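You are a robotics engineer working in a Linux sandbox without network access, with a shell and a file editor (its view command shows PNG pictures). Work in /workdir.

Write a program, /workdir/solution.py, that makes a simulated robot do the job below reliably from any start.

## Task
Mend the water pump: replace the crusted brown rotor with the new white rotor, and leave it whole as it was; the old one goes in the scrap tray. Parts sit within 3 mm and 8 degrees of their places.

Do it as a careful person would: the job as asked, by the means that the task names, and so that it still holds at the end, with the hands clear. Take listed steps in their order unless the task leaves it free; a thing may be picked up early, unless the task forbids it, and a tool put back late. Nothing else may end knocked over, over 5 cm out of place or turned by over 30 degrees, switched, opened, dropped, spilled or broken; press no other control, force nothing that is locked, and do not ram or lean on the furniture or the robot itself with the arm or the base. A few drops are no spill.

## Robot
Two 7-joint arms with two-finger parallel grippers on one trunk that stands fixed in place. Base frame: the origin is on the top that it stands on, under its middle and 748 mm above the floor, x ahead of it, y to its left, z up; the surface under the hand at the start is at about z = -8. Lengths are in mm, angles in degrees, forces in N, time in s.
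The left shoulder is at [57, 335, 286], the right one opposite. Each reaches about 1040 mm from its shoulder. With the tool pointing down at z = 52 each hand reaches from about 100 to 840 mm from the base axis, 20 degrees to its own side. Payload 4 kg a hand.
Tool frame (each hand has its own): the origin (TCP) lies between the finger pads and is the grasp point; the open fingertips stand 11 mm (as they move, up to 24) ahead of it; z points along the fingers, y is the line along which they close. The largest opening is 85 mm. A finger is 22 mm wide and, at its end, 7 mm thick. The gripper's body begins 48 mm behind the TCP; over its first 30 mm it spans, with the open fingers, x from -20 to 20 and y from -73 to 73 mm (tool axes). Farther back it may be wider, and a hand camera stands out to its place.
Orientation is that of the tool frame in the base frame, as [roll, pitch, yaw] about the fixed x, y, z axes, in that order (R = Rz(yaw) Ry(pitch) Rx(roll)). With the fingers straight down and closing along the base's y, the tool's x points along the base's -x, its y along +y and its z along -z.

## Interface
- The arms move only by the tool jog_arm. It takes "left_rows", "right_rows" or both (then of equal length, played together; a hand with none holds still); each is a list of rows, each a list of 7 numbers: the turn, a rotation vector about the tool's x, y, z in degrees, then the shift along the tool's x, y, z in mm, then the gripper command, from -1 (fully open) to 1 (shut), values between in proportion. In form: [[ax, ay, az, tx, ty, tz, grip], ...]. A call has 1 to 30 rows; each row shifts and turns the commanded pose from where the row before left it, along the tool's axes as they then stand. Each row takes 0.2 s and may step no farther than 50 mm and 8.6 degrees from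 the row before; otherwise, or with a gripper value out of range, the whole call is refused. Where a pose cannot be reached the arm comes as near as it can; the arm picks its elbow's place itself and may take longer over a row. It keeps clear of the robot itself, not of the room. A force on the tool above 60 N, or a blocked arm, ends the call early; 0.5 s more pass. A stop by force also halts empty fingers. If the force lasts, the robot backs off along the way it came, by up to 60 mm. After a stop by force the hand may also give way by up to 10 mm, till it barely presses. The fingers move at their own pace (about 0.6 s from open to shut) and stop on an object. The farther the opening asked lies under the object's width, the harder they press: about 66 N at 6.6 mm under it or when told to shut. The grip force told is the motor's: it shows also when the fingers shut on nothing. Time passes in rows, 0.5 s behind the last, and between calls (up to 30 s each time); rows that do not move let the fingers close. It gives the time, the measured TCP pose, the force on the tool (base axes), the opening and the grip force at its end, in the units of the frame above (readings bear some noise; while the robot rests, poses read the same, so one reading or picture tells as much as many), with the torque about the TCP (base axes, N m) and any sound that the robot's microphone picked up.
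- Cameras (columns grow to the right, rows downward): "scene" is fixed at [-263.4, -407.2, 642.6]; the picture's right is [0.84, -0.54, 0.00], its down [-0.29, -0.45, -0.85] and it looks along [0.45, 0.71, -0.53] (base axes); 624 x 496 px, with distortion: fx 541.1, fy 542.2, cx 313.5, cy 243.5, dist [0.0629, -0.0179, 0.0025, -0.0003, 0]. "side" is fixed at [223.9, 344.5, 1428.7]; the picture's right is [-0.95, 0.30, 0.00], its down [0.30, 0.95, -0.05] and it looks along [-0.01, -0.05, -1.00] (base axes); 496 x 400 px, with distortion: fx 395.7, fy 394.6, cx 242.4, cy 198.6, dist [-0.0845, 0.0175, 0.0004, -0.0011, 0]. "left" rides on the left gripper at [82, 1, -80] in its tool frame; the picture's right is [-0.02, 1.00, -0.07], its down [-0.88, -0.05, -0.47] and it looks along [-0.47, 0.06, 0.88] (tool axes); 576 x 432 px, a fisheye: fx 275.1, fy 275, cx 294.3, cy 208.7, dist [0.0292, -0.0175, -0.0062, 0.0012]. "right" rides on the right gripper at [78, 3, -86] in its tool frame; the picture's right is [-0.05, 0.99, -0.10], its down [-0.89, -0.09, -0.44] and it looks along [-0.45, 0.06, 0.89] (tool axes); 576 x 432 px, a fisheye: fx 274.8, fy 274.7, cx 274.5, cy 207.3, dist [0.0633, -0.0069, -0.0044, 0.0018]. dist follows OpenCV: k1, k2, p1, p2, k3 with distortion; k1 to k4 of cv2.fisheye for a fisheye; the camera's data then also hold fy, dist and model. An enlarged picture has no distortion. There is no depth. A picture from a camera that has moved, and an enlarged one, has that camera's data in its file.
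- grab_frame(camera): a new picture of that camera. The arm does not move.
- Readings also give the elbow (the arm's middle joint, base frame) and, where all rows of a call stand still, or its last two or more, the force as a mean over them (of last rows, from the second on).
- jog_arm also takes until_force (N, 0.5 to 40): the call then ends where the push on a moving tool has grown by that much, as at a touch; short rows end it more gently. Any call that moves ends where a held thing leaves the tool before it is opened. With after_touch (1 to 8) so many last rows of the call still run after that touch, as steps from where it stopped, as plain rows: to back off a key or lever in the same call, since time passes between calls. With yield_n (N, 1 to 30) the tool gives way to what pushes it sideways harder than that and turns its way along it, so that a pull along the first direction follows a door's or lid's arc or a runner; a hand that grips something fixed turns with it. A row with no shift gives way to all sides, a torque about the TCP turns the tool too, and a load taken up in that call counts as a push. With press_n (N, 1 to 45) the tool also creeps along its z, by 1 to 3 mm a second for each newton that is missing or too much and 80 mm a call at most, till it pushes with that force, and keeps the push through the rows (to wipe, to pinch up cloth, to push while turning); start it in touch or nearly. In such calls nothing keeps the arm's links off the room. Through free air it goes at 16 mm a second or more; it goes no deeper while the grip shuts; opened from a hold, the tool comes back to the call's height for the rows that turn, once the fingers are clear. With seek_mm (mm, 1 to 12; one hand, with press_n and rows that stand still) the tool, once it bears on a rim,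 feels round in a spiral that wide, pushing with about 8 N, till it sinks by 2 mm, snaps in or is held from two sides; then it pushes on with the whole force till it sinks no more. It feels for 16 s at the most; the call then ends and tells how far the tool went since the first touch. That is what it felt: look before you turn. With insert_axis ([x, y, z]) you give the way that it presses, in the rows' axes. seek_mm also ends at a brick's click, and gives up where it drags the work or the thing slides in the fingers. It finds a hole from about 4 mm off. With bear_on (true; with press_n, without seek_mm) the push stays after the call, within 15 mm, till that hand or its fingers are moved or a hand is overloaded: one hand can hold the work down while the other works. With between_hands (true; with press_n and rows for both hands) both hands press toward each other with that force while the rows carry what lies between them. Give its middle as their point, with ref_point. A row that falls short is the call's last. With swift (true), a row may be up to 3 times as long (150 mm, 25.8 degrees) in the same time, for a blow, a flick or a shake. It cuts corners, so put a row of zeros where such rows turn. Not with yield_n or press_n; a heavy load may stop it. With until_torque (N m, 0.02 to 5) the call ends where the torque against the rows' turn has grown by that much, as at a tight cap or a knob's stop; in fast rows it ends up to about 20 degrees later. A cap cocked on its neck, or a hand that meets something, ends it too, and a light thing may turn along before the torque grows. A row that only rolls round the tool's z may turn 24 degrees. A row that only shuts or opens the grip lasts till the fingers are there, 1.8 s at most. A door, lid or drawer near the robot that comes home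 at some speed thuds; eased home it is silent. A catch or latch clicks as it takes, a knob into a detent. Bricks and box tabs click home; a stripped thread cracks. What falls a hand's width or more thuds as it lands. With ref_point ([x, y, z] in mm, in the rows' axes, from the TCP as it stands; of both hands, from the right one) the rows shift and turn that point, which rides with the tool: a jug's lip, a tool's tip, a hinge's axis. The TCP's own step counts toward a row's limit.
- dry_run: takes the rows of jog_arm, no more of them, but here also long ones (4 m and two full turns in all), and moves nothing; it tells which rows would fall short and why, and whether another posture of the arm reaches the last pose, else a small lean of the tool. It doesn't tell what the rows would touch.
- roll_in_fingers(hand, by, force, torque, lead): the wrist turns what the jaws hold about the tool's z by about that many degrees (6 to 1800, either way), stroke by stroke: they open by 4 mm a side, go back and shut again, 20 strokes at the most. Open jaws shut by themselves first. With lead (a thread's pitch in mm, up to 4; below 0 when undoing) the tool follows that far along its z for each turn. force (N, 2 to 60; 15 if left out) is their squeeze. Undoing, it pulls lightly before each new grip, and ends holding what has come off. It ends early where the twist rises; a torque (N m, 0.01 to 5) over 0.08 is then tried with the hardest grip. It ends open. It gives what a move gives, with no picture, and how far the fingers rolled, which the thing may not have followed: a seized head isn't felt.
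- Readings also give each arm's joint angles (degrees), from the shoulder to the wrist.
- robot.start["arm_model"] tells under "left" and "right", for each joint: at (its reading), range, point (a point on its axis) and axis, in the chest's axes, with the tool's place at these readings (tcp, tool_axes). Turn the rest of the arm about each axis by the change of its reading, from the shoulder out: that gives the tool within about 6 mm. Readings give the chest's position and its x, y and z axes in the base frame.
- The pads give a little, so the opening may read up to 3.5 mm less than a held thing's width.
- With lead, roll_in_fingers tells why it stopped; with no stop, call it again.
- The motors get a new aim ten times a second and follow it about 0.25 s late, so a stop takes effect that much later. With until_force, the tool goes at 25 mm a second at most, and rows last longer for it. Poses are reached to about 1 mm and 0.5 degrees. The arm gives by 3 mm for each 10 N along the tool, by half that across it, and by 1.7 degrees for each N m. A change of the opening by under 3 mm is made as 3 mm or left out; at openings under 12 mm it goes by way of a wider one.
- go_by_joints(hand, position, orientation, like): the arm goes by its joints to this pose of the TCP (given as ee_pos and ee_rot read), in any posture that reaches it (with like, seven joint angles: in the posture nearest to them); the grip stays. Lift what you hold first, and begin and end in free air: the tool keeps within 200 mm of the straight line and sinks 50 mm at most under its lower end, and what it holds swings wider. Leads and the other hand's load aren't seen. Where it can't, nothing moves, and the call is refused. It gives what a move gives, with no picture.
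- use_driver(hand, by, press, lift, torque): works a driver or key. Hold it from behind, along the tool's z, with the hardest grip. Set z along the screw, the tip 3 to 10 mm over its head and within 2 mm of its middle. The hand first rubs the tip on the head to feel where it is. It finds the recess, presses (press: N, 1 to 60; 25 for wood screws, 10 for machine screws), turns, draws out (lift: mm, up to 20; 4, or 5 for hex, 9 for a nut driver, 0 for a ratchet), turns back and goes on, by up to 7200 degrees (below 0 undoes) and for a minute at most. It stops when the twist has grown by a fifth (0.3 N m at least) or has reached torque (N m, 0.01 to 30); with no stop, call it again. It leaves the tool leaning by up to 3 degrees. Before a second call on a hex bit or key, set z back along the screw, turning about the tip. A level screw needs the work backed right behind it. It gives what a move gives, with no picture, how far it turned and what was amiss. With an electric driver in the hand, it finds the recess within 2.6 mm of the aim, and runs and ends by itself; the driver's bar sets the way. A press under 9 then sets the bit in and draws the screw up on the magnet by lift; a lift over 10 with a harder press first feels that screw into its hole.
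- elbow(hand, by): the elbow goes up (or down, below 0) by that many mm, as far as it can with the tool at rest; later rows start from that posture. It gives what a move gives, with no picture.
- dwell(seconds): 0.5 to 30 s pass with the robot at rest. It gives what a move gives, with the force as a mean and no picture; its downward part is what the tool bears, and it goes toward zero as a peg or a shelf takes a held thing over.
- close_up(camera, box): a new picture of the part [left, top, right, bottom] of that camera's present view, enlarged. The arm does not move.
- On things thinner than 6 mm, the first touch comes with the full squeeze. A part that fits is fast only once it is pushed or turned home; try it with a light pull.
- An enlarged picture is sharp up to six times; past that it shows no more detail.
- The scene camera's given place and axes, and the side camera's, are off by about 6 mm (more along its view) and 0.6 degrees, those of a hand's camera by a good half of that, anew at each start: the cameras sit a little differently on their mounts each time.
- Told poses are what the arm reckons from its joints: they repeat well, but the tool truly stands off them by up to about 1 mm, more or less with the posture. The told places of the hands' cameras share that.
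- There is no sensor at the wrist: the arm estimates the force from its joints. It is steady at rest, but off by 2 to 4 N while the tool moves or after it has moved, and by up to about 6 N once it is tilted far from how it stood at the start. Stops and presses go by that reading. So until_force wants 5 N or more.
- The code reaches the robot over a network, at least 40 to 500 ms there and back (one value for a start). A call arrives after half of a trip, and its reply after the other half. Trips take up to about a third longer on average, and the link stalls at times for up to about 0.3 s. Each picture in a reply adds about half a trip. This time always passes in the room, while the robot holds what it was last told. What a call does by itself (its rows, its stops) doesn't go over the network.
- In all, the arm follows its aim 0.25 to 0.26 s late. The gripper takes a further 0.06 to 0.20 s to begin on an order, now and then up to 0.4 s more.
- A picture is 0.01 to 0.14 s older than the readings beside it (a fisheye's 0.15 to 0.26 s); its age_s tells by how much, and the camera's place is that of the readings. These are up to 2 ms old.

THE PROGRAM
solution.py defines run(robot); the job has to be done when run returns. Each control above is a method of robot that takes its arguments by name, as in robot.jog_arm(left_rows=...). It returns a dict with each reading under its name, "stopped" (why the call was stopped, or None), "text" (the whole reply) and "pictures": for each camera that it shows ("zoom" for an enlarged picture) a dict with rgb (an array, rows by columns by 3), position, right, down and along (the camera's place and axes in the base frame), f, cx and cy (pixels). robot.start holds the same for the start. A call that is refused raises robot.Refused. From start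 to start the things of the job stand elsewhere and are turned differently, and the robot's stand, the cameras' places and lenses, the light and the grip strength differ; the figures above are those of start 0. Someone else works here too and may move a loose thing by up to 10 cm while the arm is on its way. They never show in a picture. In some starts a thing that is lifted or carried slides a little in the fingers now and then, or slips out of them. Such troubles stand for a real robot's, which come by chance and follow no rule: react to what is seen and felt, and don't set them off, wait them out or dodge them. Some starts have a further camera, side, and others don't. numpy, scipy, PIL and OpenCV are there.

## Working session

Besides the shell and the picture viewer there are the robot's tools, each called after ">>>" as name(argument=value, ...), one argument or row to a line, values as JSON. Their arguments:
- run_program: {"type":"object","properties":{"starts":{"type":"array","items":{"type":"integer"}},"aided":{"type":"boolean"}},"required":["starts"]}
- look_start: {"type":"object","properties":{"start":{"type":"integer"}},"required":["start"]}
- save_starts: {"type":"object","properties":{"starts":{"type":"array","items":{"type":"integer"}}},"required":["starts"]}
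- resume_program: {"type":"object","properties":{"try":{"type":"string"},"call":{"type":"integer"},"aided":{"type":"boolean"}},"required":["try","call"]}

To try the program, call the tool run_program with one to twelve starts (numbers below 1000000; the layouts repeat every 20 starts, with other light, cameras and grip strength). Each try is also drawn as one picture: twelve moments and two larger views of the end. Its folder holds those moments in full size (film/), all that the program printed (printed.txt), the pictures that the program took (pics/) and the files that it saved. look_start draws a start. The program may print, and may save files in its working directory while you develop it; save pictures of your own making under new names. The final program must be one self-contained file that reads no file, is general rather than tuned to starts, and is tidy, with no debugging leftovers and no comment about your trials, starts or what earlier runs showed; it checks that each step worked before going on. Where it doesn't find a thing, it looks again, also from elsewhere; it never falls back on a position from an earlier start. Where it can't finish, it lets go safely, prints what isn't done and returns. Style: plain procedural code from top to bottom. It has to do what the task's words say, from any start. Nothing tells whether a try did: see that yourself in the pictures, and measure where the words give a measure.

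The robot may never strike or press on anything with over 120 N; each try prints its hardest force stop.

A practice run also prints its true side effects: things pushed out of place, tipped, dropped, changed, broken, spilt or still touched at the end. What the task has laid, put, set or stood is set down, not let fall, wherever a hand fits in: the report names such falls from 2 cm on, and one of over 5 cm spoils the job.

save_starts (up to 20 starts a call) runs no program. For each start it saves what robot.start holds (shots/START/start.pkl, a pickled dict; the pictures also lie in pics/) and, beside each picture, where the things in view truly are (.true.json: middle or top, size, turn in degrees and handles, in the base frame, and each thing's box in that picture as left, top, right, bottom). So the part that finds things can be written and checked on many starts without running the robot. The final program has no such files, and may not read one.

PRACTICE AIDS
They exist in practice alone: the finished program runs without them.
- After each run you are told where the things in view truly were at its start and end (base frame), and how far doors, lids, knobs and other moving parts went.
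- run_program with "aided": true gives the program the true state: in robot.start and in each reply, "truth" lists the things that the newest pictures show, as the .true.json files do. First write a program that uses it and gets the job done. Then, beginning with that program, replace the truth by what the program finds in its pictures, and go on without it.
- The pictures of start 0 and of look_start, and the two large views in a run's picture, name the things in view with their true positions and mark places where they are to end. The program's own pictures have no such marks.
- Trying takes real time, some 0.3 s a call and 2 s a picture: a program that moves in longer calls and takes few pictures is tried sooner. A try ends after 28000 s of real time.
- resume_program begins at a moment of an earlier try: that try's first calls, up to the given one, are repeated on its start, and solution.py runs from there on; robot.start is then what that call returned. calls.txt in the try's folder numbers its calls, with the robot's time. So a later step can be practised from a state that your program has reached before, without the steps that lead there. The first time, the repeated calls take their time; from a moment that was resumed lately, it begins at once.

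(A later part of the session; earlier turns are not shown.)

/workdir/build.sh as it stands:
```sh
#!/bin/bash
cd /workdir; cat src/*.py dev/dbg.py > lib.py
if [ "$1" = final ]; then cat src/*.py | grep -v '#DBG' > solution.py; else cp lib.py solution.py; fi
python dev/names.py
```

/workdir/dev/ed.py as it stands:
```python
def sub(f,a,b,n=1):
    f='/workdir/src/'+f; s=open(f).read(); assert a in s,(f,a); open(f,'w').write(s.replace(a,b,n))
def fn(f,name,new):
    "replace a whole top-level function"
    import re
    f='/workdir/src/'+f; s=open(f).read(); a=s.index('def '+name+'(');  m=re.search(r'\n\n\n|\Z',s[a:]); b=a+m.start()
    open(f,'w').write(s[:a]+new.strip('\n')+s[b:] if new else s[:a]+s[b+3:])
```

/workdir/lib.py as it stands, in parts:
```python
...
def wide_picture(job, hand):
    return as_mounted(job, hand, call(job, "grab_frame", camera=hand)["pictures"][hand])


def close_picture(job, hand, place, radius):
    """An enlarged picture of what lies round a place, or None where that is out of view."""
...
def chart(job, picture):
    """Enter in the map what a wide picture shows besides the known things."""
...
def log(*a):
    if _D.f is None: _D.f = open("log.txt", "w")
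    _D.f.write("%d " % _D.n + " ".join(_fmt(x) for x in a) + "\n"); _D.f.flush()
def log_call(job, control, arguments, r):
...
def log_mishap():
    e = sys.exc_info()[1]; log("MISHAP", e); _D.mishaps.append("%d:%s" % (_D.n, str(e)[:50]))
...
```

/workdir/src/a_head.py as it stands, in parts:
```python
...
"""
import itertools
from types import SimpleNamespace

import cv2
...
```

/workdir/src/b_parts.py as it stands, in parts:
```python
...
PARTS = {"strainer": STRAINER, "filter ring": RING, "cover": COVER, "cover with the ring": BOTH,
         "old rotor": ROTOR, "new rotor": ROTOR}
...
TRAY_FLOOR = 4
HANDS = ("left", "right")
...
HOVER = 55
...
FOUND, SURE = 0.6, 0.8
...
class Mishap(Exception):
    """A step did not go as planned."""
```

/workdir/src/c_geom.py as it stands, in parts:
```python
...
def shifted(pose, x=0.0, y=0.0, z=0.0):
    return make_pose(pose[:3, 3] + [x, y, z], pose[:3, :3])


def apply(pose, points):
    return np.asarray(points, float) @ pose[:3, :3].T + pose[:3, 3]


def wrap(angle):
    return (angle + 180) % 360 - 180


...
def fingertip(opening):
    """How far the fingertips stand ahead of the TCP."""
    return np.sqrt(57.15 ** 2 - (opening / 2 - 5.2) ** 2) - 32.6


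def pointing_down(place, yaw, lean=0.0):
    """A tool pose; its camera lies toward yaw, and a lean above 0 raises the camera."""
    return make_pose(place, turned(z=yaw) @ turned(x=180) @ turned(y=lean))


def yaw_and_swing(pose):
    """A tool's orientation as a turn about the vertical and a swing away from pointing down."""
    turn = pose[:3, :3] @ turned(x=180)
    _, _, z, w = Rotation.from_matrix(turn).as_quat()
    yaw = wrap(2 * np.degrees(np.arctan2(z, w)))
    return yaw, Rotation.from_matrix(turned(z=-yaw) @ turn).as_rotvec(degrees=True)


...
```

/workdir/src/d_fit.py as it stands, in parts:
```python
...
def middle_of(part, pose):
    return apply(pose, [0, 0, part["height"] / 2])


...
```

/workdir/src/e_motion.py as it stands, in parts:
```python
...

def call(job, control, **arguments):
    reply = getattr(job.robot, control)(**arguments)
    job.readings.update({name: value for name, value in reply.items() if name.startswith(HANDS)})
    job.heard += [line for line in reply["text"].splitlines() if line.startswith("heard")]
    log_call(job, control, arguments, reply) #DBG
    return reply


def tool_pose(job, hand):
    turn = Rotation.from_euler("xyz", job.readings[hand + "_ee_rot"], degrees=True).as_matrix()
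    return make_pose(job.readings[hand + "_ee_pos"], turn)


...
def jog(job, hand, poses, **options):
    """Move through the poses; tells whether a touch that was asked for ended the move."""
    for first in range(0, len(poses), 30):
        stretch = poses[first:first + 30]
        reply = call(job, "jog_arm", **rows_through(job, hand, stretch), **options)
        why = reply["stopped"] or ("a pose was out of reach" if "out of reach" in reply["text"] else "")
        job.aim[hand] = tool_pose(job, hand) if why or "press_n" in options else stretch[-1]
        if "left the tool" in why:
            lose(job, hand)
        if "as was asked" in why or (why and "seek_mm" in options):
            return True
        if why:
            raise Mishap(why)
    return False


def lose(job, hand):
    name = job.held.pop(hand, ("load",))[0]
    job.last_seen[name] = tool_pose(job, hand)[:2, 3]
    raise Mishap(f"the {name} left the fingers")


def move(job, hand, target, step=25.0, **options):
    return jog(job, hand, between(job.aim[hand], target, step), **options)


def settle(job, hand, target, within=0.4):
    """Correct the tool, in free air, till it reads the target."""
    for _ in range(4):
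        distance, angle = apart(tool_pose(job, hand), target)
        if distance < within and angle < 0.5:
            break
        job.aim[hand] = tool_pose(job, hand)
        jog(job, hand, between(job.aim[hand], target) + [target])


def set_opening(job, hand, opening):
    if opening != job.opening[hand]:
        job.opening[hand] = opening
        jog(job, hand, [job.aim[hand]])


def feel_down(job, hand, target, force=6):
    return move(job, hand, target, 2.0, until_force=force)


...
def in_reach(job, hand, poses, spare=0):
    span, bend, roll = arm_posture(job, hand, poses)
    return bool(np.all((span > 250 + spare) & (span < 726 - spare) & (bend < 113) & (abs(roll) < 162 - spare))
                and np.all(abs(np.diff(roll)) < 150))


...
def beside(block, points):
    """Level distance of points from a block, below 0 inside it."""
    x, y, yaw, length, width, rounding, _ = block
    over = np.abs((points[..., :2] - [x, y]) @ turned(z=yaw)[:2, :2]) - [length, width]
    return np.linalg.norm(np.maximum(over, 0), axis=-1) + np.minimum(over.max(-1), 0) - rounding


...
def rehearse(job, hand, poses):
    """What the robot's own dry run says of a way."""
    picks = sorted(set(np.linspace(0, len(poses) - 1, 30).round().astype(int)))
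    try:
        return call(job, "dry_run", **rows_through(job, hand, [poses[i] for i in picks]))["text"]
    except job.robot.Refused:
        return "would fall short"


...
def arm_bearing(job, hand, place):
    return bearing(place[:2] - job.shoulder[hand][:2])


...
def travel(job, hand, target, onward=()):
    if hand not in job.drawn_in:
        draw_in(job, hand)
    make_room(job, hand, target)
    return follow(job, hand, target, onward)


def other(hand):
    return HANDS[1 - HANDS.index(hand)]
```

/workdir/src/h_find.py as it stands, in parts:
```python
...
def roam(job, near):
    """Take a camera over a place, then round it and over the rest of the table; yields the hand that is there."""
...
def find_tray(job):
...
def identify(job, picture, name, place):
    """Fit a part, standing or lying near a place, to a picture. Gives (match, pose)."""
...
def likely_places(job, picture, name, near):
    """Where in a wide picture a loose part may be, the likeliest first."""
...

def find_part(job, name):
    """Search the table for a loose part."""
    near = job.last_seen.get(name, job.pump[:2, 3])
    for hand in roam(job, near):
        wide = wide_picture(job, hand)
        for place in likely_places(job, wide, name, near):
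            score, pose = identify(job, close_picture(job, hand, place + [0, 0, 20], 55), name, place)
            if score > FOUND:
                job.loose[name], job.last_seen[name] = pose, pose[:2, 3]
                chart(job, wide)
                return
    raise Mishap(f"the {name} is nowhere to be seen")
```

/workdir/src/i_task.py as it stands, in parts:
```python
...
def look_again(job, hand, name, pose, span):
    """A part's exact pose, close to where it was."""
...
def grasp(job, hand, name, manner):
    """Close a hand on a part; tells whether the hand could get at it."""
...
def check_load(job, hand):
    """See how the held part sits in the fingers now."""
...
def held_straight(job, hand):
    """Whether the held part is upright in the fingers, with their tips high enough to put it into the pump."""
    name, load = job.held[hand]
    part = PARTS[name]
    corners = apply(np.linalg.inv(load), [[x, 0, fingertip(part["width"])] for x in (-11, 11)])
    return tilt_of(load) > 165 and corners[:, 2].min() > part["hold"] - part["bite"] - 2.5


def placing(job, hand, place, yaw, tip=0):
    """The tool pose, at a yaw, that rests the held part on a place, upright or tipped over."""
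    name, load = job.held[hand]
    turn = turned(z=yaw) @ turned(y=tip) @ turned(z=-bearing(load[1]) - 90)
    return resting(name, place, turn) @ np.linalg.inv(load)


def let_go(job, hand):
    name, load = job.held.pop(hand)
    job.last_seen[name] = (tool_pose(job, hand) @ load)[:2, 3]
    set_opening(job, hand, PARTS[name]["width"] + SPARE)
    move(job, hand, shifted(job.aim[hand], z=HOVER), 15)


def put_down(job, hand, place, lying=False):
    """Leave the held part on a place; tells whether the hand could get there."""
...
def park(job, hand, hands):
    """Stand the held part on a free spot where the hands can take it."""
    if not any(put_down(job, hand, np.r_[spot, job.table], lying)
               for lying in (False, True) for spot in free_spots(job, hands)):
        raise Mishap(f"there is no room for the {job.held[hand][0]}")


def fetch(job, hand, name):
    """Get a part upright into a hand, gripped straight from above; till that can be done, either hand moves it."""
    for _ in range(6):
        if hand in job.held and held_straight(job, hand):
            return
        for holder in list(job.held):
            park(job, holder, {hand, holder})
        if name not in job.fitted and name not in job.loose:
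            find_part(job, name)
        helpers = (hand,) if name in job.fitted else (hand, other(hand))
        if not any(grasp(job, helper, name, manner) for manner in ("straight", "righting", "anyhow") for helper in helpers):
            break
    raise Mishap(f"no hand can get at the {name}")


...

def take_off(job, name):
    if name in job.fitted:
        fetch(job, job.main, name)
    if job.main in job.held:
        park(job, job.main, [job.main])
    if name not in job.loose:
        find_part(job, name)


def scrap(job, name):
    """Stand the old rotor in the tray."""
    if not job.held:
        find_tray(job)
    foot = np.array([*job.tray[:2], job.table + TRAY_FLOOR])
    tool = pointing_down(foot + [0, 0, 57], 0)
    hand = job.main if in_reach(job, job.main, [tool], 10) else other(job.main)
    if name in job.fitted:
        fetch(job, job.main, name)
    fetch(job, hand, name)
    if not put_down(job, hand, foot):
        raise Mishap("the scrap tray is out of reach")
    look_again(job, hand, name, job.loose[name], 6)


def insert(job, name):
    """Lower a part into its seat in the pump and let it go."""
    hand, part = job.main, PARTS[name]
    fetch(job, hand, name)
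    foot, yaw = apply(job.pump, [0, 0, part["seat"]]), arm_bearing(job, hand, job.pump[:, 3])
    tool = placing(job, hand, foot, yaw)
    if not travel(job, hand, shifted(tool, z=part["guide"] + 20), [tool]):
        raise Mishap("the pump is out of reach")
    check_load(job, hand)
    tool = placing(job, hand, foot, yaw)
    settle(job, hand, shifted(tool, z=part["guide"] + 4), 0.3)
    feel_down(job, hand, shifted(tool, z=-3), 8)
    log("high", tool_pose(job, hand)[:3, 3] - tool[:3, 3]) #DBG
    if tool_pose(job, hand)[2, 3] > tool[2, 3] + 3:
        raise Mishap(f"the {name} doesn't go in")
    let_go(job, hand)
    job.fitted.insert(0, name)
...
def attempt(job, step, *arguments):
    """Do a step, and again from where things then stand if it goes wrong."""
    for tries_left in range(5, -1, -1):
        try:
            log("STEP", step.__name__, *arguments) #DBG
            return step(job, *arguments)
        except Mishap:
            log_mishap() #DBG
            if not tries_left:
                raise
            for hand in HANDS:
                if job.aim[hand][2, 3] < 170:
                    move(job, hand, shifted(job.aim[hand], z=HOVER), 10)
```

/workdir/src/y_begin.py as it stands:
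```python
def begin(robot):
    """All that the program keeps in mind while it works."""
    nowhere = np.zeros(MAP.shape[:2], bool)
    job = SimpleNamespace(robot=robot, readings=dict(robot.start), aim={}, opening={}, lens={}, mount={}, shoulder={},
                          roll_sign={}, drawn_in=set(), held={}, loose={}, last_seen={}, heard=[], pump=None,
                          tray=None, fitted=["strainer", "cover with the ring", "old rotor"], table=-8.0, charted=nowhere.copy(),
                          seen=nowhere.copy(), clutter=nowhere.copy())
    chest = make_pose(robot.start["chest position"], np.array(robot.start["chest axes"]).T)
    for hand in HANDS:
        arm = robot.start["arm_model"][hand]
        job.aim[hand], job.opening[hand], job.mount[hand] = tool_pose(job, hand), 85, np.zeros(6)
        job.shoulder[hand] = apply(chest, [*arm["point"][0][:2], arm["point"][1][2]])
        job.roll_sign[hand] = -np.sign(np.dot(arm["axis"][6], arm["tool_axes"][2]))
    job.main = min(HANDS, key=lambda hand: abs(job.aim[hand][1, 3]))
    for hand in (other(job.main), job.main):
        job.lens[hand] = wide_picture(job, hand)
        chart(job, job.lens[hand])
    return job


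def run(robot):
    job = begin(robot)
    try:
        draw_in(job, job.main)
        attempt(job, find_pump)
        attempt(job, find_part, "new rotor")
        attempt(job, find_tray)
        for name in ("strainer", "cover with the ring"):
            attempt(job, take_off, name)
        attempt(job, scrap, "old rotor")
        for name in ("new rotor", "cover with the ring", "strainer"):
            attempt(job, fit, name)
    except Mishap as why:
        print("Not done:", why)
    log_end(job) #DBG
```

```bash
cd /workdir/dev; python - <<'E'
from ed import *
fn('e_motion.py','call','''
def call(job, control, **arguments):
    try:
        reply = getattr(job.robot, control)(**arguments)
    except job.robot.Refused as why:
        raise Mishap(f"{control} was refused: {why}") from why
    job.readings.update({name: value for name, value in reply.items() if name.startswith(HANDS)})
    for line in reply["text"].splitlines():
        job.heard += re.findall("snap|pop", line) if line.startswith("heard") else []
    log_call(job, control, arguments, reply) #DBG
    return reply
''')
sub('a_head.py','import itertools\n','import itertools\nimport re\n')
sub('e_motion.py','    except job.robot.Refused:','    except Mishap:',5)
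sub('e_motion.py','''        if "left the tool" in why:
            lose(job, hand)
''','''        if "left the tool" in why:
            return lose(job, hand) if hand in job.held else move(job, hand, poses[-1], 8)
''')
sub('e_motion.py','job.held.pop(hand, ("load",))[0]','job.held.pop(hand)[0]')
sub('e_motion.py','for first in range(0, len(poses), 30):\n        stretch = poses[first:first + 30]','for done in range(0, len(poses), 30):\n        stretch = poses[done:done + 30]')
sub('e_motion.py','within=0.4','within=0.7')
sub('e_motion.py','angle < 0.5','angle < 0.8')
fn('h_find.py','find_part','''
def find_part(job, name):
    """Search the table for a loose part. The cover and the ring may turn out to have parted."""
    near = job.last_seen.get(name, job.pump[:2, 3])
    pieces = ["cover", "filter ring"] * ("halves" in PARTS[name])
    for hand in roam(job, near):
        wide = wide_picture(job, hand)
        for place in likely_places(job, wide, name, near):
            picture = close_picture(job, hand, place + [0, 0, 20], 55)
            score, pose, found = max(((*identify(job, picture, piece, place), piece) for piece in [name, *pieces]), key=first)
            if score > FOUND:
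                job.loose[found], job.last_seen[found] = pose, pose[:2, 3]
                chart(job, wide)
                if found == name:
                    return
                job.to_fit[-2:-1] = pieces
                job.last_seen.update({piece: near for piece in pieces if piece != found})
                raise Mishap("the ring has come off the cover")
    raise Mishap(f"the {name} is nowhere to be seen")


def find_strays(job):
    for name in ["old rotor", *job.to_fit]:
        if name not in [*job.fitted, *job.loose, *map(first, job.held.values())]:
            find_part(job, name)
''')
sub('i_task.py','''        if name not in job.fitted and name not in job.loose:
            find_part(job, name)
        helpers''','''        helpers''')
s=open('/workdir/src/i_task.py').read()
s=s[:s.index('def take_off')]+'''def take_off(job, name):
    """Pull a part off the pump and stand it on the table."""
    if name in job.fitted and not grasp(job, job.main, name, "straight"):
        raise Mishap(f"the {name} is out of reach")
    for hand in list(job.held):
        park(job, hand, [hand])


def scrap(job, name):
    """Stand a part in the middle of the tray, till it is seen there."""
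    for _ in range(4):
        for hand in list(job.held):
            park(job, hand, [hand])
        find_tray(job)
        if name in job.loose and beside((*job.tray, 0, 0), middle_of(PARTS[name], job.loose[name])) < -10:
            return
        place = np.array([*job.tray[:2], job.table + TRAY_FLOOR])
        tool = pointing_down(place + [0, 0, 57], arm_bearing(job, job.main, place))
        hand = job.main if in_reach(job, job.main, [tool], 10) else other(job.main)
        if name in job.fitted:
            fetch(job, job.main, name)
        fetch(job, hand, name)
        if not put_down(job, hand, place):
            raise Mishap("the scrap tray is out of reach")
        look_again(job, hand, name, job.loose[name], 6)
    raise Mishap(f"the {name} doesn't stay in the scrap tray")


def insert(job, name):
    """Lower a part into its seat in the pump, turned as it was, and let it go."""
    hand, part = job.main, PARTS[name]
    fetch(job, hand, name)
    seat, way = shifted(job.pump, z=part["seat"]), arm_bearing(job, hand, job.pump[:, 3])
    turn = wrap(yaw_and_swing(seat @ np.linalg.inv(job.held[hand][1]))[0] - way)
    for yaw in (way + ((turn + 30) % 60 - 30 if "vanes" in part else turn), way):
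        tool = placing(job, hand, seat[:3, 3], yaw)
        if travel(job, hand, shifted(tool, z=part["guide"] + 16), [tool]):
            break
    else:
        raise Mishap("the pump is out of reach")
    check_load(job, hand)
    if not held_straight(job, hand):
        raise Mishap(f"the {name} has slid in the fingers")
    tool = placing(job, hand, seat[:3, 3], yaw)
    settle(job, hand, shifted(tool, z=part["guide"] + 4))
    feel_down(job, hand, shifted(tool, z=-3), 8)
    log("high", tool_pose(job, hand)[:3, 3] - tool[:3, 3]) #DBG
    if tool_pose(job, hand)[2, 3] > tool[2, 3] + 3:
        raise Mishap(f"the {name} doesn't go in")
    let_go(job, hand)
    job.fitted.insert(0, name)


def push_home(job, name):
    """Press on a part in the pump with the fingertips, and feel that its top is as low as it should be."""
    hand, part = job.main, PARTS[name]
    opening, top = (13, part["vanes"][3]) if "vanes" in part else (24, 21 if name == "cover" else part["height"])
    tool = pointing_down(apply(job.pump, [0, 0, part["seat"] + top + fingertip(opening)]), yaw_and_swing(job.aim[hand])[0])
    set_opening(job, hand, opening)
    if not travel(job, hand, shifted(tool, z=part["height"] - top + 10), [tool]):
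        raise Mishap("the pump is out of reach")
    if not feel_down(job, hand, shifted(tool, z=-5)):
        job.fitted.remove(name)
        raise Mishap(f"the {name} isn't in the pump")
    log("top", tool_pose(job, hand)[:3, 3] - tool[:3, 3]) #DBG
    if tool_pose(job, hand)[2, 3] < tool[2, 3] + 3.5:
        jog(job, hand, [job.aim[hand]] * 10, press_n=44)
    proud = tool_pose(job, hand)[2, 3] - tool[2, 3]
    log("pressed", tool_pose(job, hand)[:3, 3] - tool[:3, 3]) #DBG
    move(job, hand, shifted(tool, z=HOVER), 8)
    if proud > (1.5 if job.heard[-1:] == ["snap"] or "snaps" not in part else 0.4):
        raise Mishap(f"the {name} doesn't go home")


def close_pump(job):
    """Put the next part into the pump."""
    name = job.to_fit[0]
    if name not in job.fitted:
        job.heard.clear()
        insert(job, name)
    push_home(job, name)
    job.to_fit.remove(name)


def lift_hands(job):
    for hand in HANDS:
        if job.aim[hand][2, 3] < 165:
            move(job, hand, shifted(job.aim[hand], z=min(HOVER, 175 - job.aim[hand][2, 3])), 10)


def attempt(job, step, *arguments):
    """Do a step; if it goes wrong, find what has strayed and do it again from there."""
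    for tries in itertools.count():
        try:
            log("STEP", step.__name__, *arguments) #DBG
            if tries:
                lift_hands(job)
            if step is not find_pump:
                find_strays(job)
            return step(job, *arguments)
        except Mishap:
            log_mishap() #DBG
            if tries == 7 or "nowhere" in str(sys.exc_info()[1]):
                raise


'''
open('/workdir/src/i_task.py','w').write(s)
sub('y_begin.py','heard=[], ','heard=[], to_fit=["new rotor", "cover with the ring", "strainer"], ')
sub('y_begin.py','        attempt(job, find_part, "new rotor")\n','')
sub('y_begin.py','''        for name in ("new rotor", "cover with the ring", "strainer"):
            attempt(job, fit, name)
''','''        while job.to_fit:
            attempt(job, close_pump)
        attempt(job, scrap, "old rotor")
''')
E
cd ..; ./build.sh
```

```text
unused set()
```

>>> run_program(
  starts=[0,1,2,4,5,8,11,14],
  aided=true,
)

```text
start 0: the program ran to its end; ended at 185 s after 113 calls; force stops 0; side effects: none; picture: runs/015_start0/film.png
truly, at the start (base frame, mm): new white rotor middle [86.0, 566.0, 16.0], turned 37.0 degrees; filter ring middle [244.0, 227.0, 100.0], turned -83.0 degrees; chamber cover middle [244.0, 227.0, 88.0], turned -83.0 degrees; strainer middle [244.0, 227.0, 90.0], turned -83.0 degrees; pump scrap top [319.0, -64.0, -4.0], turned -98.0 degrees; scrap tray middle [319.0, -64.0, 5.0], turned -98.0 degrees; rotor rest middle [243.0, 513.0, 0.0], turned -77.0 degrees; pump leaflet middle [556.0, 346.0, 130.0], turned -78.0 degrees
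truly, at the end (base frame, mm): new white rotor middle [86.0, 566.0, 16.0], turned 37.0 degrees; filter ring middle [244.0, 227.0, 100.0], turned -83.0 degrees; chamber cover middle [244.0, 227.0, 88.0], turned -83.0 degrees; strainer middle [244.0, 227.0, 90.0], turned -83.0 degrees; pump scrap top [319.0, -64.0, -4.0], turned -98.0 degrees; rotor rest middle [243.0, 513.0, 0.0], turned -77.0 degrees
Not done: the new rotor is nowhere to be seen
calls 113 t 179.7 heard | mishaps 113:the new rotor is nowhere to be seen

start 1: the program ran to its end; ended at 348 s after 247 calls; force stops 0; side effects: none; picture: runs/015_start1/film.png
truly, at the start (base frame, mm): new white rotor middle [165.0, 297.0, 21.0], turned -136.0 degrees; filter ring middle [274.0, 106.0, 105.0], turned -101.0 degrees; chamber cover middle [274.0, 106.0, 93.0], turned -101.0 degrees; strainer middle [274.0, 106.0, 95.0], turned -101.0 degrees; pump scrap top [122.0, -123.0, 1.0], turned -71.0 degrees; pump leaflet middle [545.0, 52.0, 126.0], turned -99.0 degrees; rotor rest middle [347.0, 389.0, 5.0], turned -103.0 degrees
truly, at the end (base frame, mm): new white rotor middle [274.0, 107.0, 71.0], turned -39.0 degrees; filter ring middle [273.0, 107.0, 105.0], turned -103.0 degrees; chamber cover middle [274.0, 106.0, 93.0], turned -102.0 degrees; strainer middle [274.0, 106.0, 95.0], turned -102.0 degrees; crusted brown rotor middle [120.0, -124.0, 25.0], turned -106.0 degrees; pump scrap top [122.0, -123.0, 1.0], turned -71.0 degrees; scrap tray middle [122.0, -123.0, 11.0], turned -71.0 degrees; rotor rest middle [347.0, 389.0, 5.0], turned -103.0 degrees
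calls 247 t 348.2 heard 50:pop 69:pop 216:snap 242:snap | mishaps

start 2: the program ran to its end; ended at 425 s after 257 calls; force stops 0; side effects: none; picture: runs/015_start2/film.png
truly, at the start (base frame, mm): new white rotor middle [188.0, 296.0, 22.0], turned 156.0 degrees; filter ring middle [209.0, 118.0, 106.0], turned -89.0 degrees; chamber cover middle [209.0, 118.0, 94.0], turned -89.0 degrees; strainer middle [209.0, 118.0, 96.0], turned -89.0 degrees; pump scrap top [206.0, -155.0, 2.0], turned -78.0 degrees; pump leaflet middle [496.0, 53.0, 131.0], turned -82.0 degrees; rotor rest middle [224.0, 459.0, 6.0], turned -89.0 degrees; scrap tray middle [206.0, -155.0, 13.0], turned -78.0 degrees
truly, at the end (base frame, mm): new white rotor middle [209.0, 119.0, 72.0], turned -87.0 degrees; filter ring middle [208.0, 119.0, 106.0], turned -98.0 degrees; chamber cover middle [209.0, 118.0, 94.0], turned -90.0 degrees; strainer middle [209.0, 118.0, 96.0], turned -90.0 degrees; crusted brown rotor middle [208.0, -154.0, 26.0], turned -115.0 degrees; pump scrap top [206.0, -155.0, 2.0], turned -78.0 degrees; scrap tray middle [206.0, -155.0, 13.0], turned -78.0 degrees; rotor rest middle [224.0, 459.0, 6.0], turned -89.0 degrees; pump leaflet middle [496.0, 53.0, 131.0], turned -82.0 degrees
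calls 257 t 424.2 heard 50:pop 69:pop 223:snap 252:snap | mishaps 148:the new rotor isn't where it was

start 4: the program ran to its end; ended at 271 s after 208 calls; force stops 0; side effects: none; picture: runs/015_start4/film.png
truly, at the start (base frame, mm): new white rotor middle [260.0, 73.0, 15.0], turned -145.0 degrees; filter ring middle [254.0, -65.0, 99.0], turned -75.0 degrees; chamber cover middle [254.0, -65.0, 87.0], turned -75.0 degrees; strainer middle [254.0, -65.0, 89.0], turned -75.0 degrees; pump scrap top [204.0, -301.0, -6.0], turned -105.0 degrees; pump leaflet middle [550.0, -61.0, 128.0], turned -60.0 degrees
truly, at the end (base frame, mm): new white rotor middle [254.0, -65.0, 65.0], turned -132.0 degrees; filter ring middle [254.0, -65.0, 99.0], turned -78.0 degrees; chamber cover middle [254.0, -65.0, 87.0], turned -77.0 degrees; strainer middle [254.0, -65.0, 89.0], turned -76.0 degrees; crusted brown rotor middle [207.0, -302.0, 18.0], turned -63.0 degrees; pump scrap top [204.0, -301.0, -6.0], turned -105.0 degrees; scrap tray middle [204.0, -301.0, 4.0], turned -105.0 degrees; pump leaflet middle [550.0, -61.0, 128.0], turned -60.0 degrees
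calls 208 t 271.2 heard 49:pop 67:pop 178:snap 203:snap | mishaps

start 5: the program ran to its end; ended at 316 s after 184 calls; force stops 0; side effects: none; picture: runs/015_start5/film.png
truly, at the start (base frame, mm): new white rotor middle [153.0, 148.0, 21.0], turned -27.0 degrees; filter ring middle [220.0, 191.0, 105.0], turned -79.0 degrees; chamber cover middle [220.0, 191.0, 93.0], turned -79.0 degrees; strainer middle [220.0, 191.0, 95.0], turned -79.0 degrees; pump scrap top [173.0, -35.0, 1.0], turned -48.0 degrees; pump leaflet middle [476.0, 222.0, 139.0], turned -69.0 degrees; scrap tray middle [173.0, -35.0, 11.0], turned -48.0 degrees
truly, at the end (base frame, mm): new white rotor middle [220.0, 190.0, 71.0], turned 42.0 degrees; filter ring middle [220.0, 191.0, 105.0], turned -78.0 degrees; chamber cover middle [220.0, 191.0, 93.0], turned -78.0 degrees; strainer middle [220.0, 191.0, 95.0], turned -79.0 degrees; crusted brown rotor middle [174.0, -33.0, 25.0], turned -107.0 degrees; pump scrap top [173.0, -35.0, 1.0], turned -48.0 degrees; scrap tray middle [173.0, -35.0, 11.0], turned -48.0 degrees; rotor rest middle [102.0, 484.0, 5.0], turned -132.0 degrees; pump leaflet middle [476.0, 222.0, 139.0], turned -69.0 degrees
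calls 184 t 314.9 heard 52:pop 71:pop 153:snap 179:snap | mishaps

start 8: the program ran to its end; ended at 361 s after 260 calls; force stops 1, the hardest at 60 N; side effects: none; picture: runs/015_start8/film.png
truly, at the start (base frame, mm): new white rotor middle [148.0, 251.0, 22.0], turned 31.0 degrees; strainer middle [212.0, 263.0, 96.0], turned -82.0 degrees; pump scrap top [136.0, -65.0, 1.0], turned -122.0 degrees; pump leaflet middle [448.0, 355.0, 140.0], turned -74.0 degrees; scrap tray middle [136.0, -65.0, 11.0], turned -122.0 degrees
truly, at the end (base frame, mm): new white rotor middle [212.0, 262.0, 72.0], turned 159.0 degrees; filter ring middle [212.0, 263.0, 106.0], turned -82.0 degrees; chamber cover middle [212.0, 263.0, 94.0], turned -82.0 degrees; strainer middle [212.0, 263.0, 96.0], turned -81.0 degrees; crusted brown rotor middle [135.0, -63.0, 25.0], turned -85.0 degrees; pump scrap top [136.0, -65.0, 1.0], turned -122.0 degrees; scrap tray middle [136.0, -65.0, 11.0], turned -122.0 degrees; rotor rest middle [112.0, 583.0, 6.0], turned -42.0 degrees; pump leaflet middle [448.0, 355.0, 140.0], turned -74.0 degrees
calls 260 t 360.9 heard 55:pop 74:pop 228:snap 255:snap | mishaps 120:the new rotor isn't where it was 203:stopped in row 21 (right hand): the force on the t

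start 11: the program ran to its end; ended at 61 s after 62 calls; force stops 0; side effects: none; picture: runs/015_start11/film.png
truly, at the start (base frame, mm): new white rotor middle [235.0, -76.0, 22.0], turned 156.0 degrees; filter ring middle [250.0, -278.0, 106.0], turned -81.0 degrees; chamber cover middle [250.0, -278.0, 94.0], turned -81.0 degrees; strainer middle [250.0, -278.0, 96.0], turned -81.0 degrees; pump scrap top [279.0, -564.0, 2.0], turned -108.0 degrees; scrap tray middle [279.0, -564.0, 12.0], turned -108.0 degrees; pump leaflet middle [465.0, -182.0, 140.0], turned -65.0 degrees
truly, at the end (base frame, mm): new white rotor middle [235.0, -76.0, 22.0], turned 156.0 degrees; strainer middle [250.0, -278.0, 96.0], turned -81.0 degrees; pump scrap top [279.0, -564.0, 2.0], turned -108.0 degrees; scrap tray middle [279.0, -564.0, 12.0], turned -108.0 degrees
Not done: the pump is nowhere to be seen
calls 62 t 60.0 heard | mishaps 62:the pump is nowhere to be seen

start 14: the program ran to its end; ended at 352 s after 232 calls; force stops 0; side effects: none; picture: runs/015_start14/film.png
truly, at the start (base frame, mm): new white rotor middle [16.0, 144.0, 18.0], turned 104.0 degrees; filter ring middle [241.0, -169.0, 102.0], turned -54.0 degrees; chamber cover middle [241.0, -169.0, 90.0], turned -54.0 degrees; strainer middle [241.0, -169.0, 92.0], turned -54.0 degrees; pump scrap top [353.0, -383.0, -2.0], turned -77.0 degrees; pump leaflet middle [531.0, -63.0, 127.0], turned -46.0 degrees; scrap tray middle [353.0, -383.0, 8.0], turned -77.0 degrees
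truly, at the end (base frame, mm): new white rotor middle [16.0, 144.0, 18.0], turned 104.0 degrees; filter ring middle [82.0, -168.0, 24.0], turned -54.0 degrees; chamber cover middle [82.0, -168.0, 12.0], turned -54.0 degrees; strainer middle [171.0, -29.0, 18.0], turned -54.0 degrees; crusted brown rotor middle [249.0, 33.0, 18.0], turned -70.0 degrees; pump scrap top [353.0, -383.0, -2.0], turned -77.0 degrees; scrap tray middle [353.0, -383.0, 8.0], turned -77.0 degrees; pump leaflet middle [531.0, -63.0, 127.0], turned -46.0 degrees
Not done: stopped in row 13 (left hand): the arm was blocked; the commanded pose is now the measured one
calls 232 t 352.1 heard 113:pop 132:pop | mishaps 169:stopped in row 19 (left hand): the arm was blocked 178:stopped in row 13 (left hand): the arm was blocked 187:stopped in row 13 (left hand): the arm was blocked 196:stopped in row 13 (left hand): the arm was blocked 205:stopped in row 13 (left hand): the arm was blocked 214:stopped in row 13 (left hand): the arm was blocked 223:stopped in row 13 (left hand): the arm was blocked 232:stopped in row 13 (left hand): the arm was blocked
```

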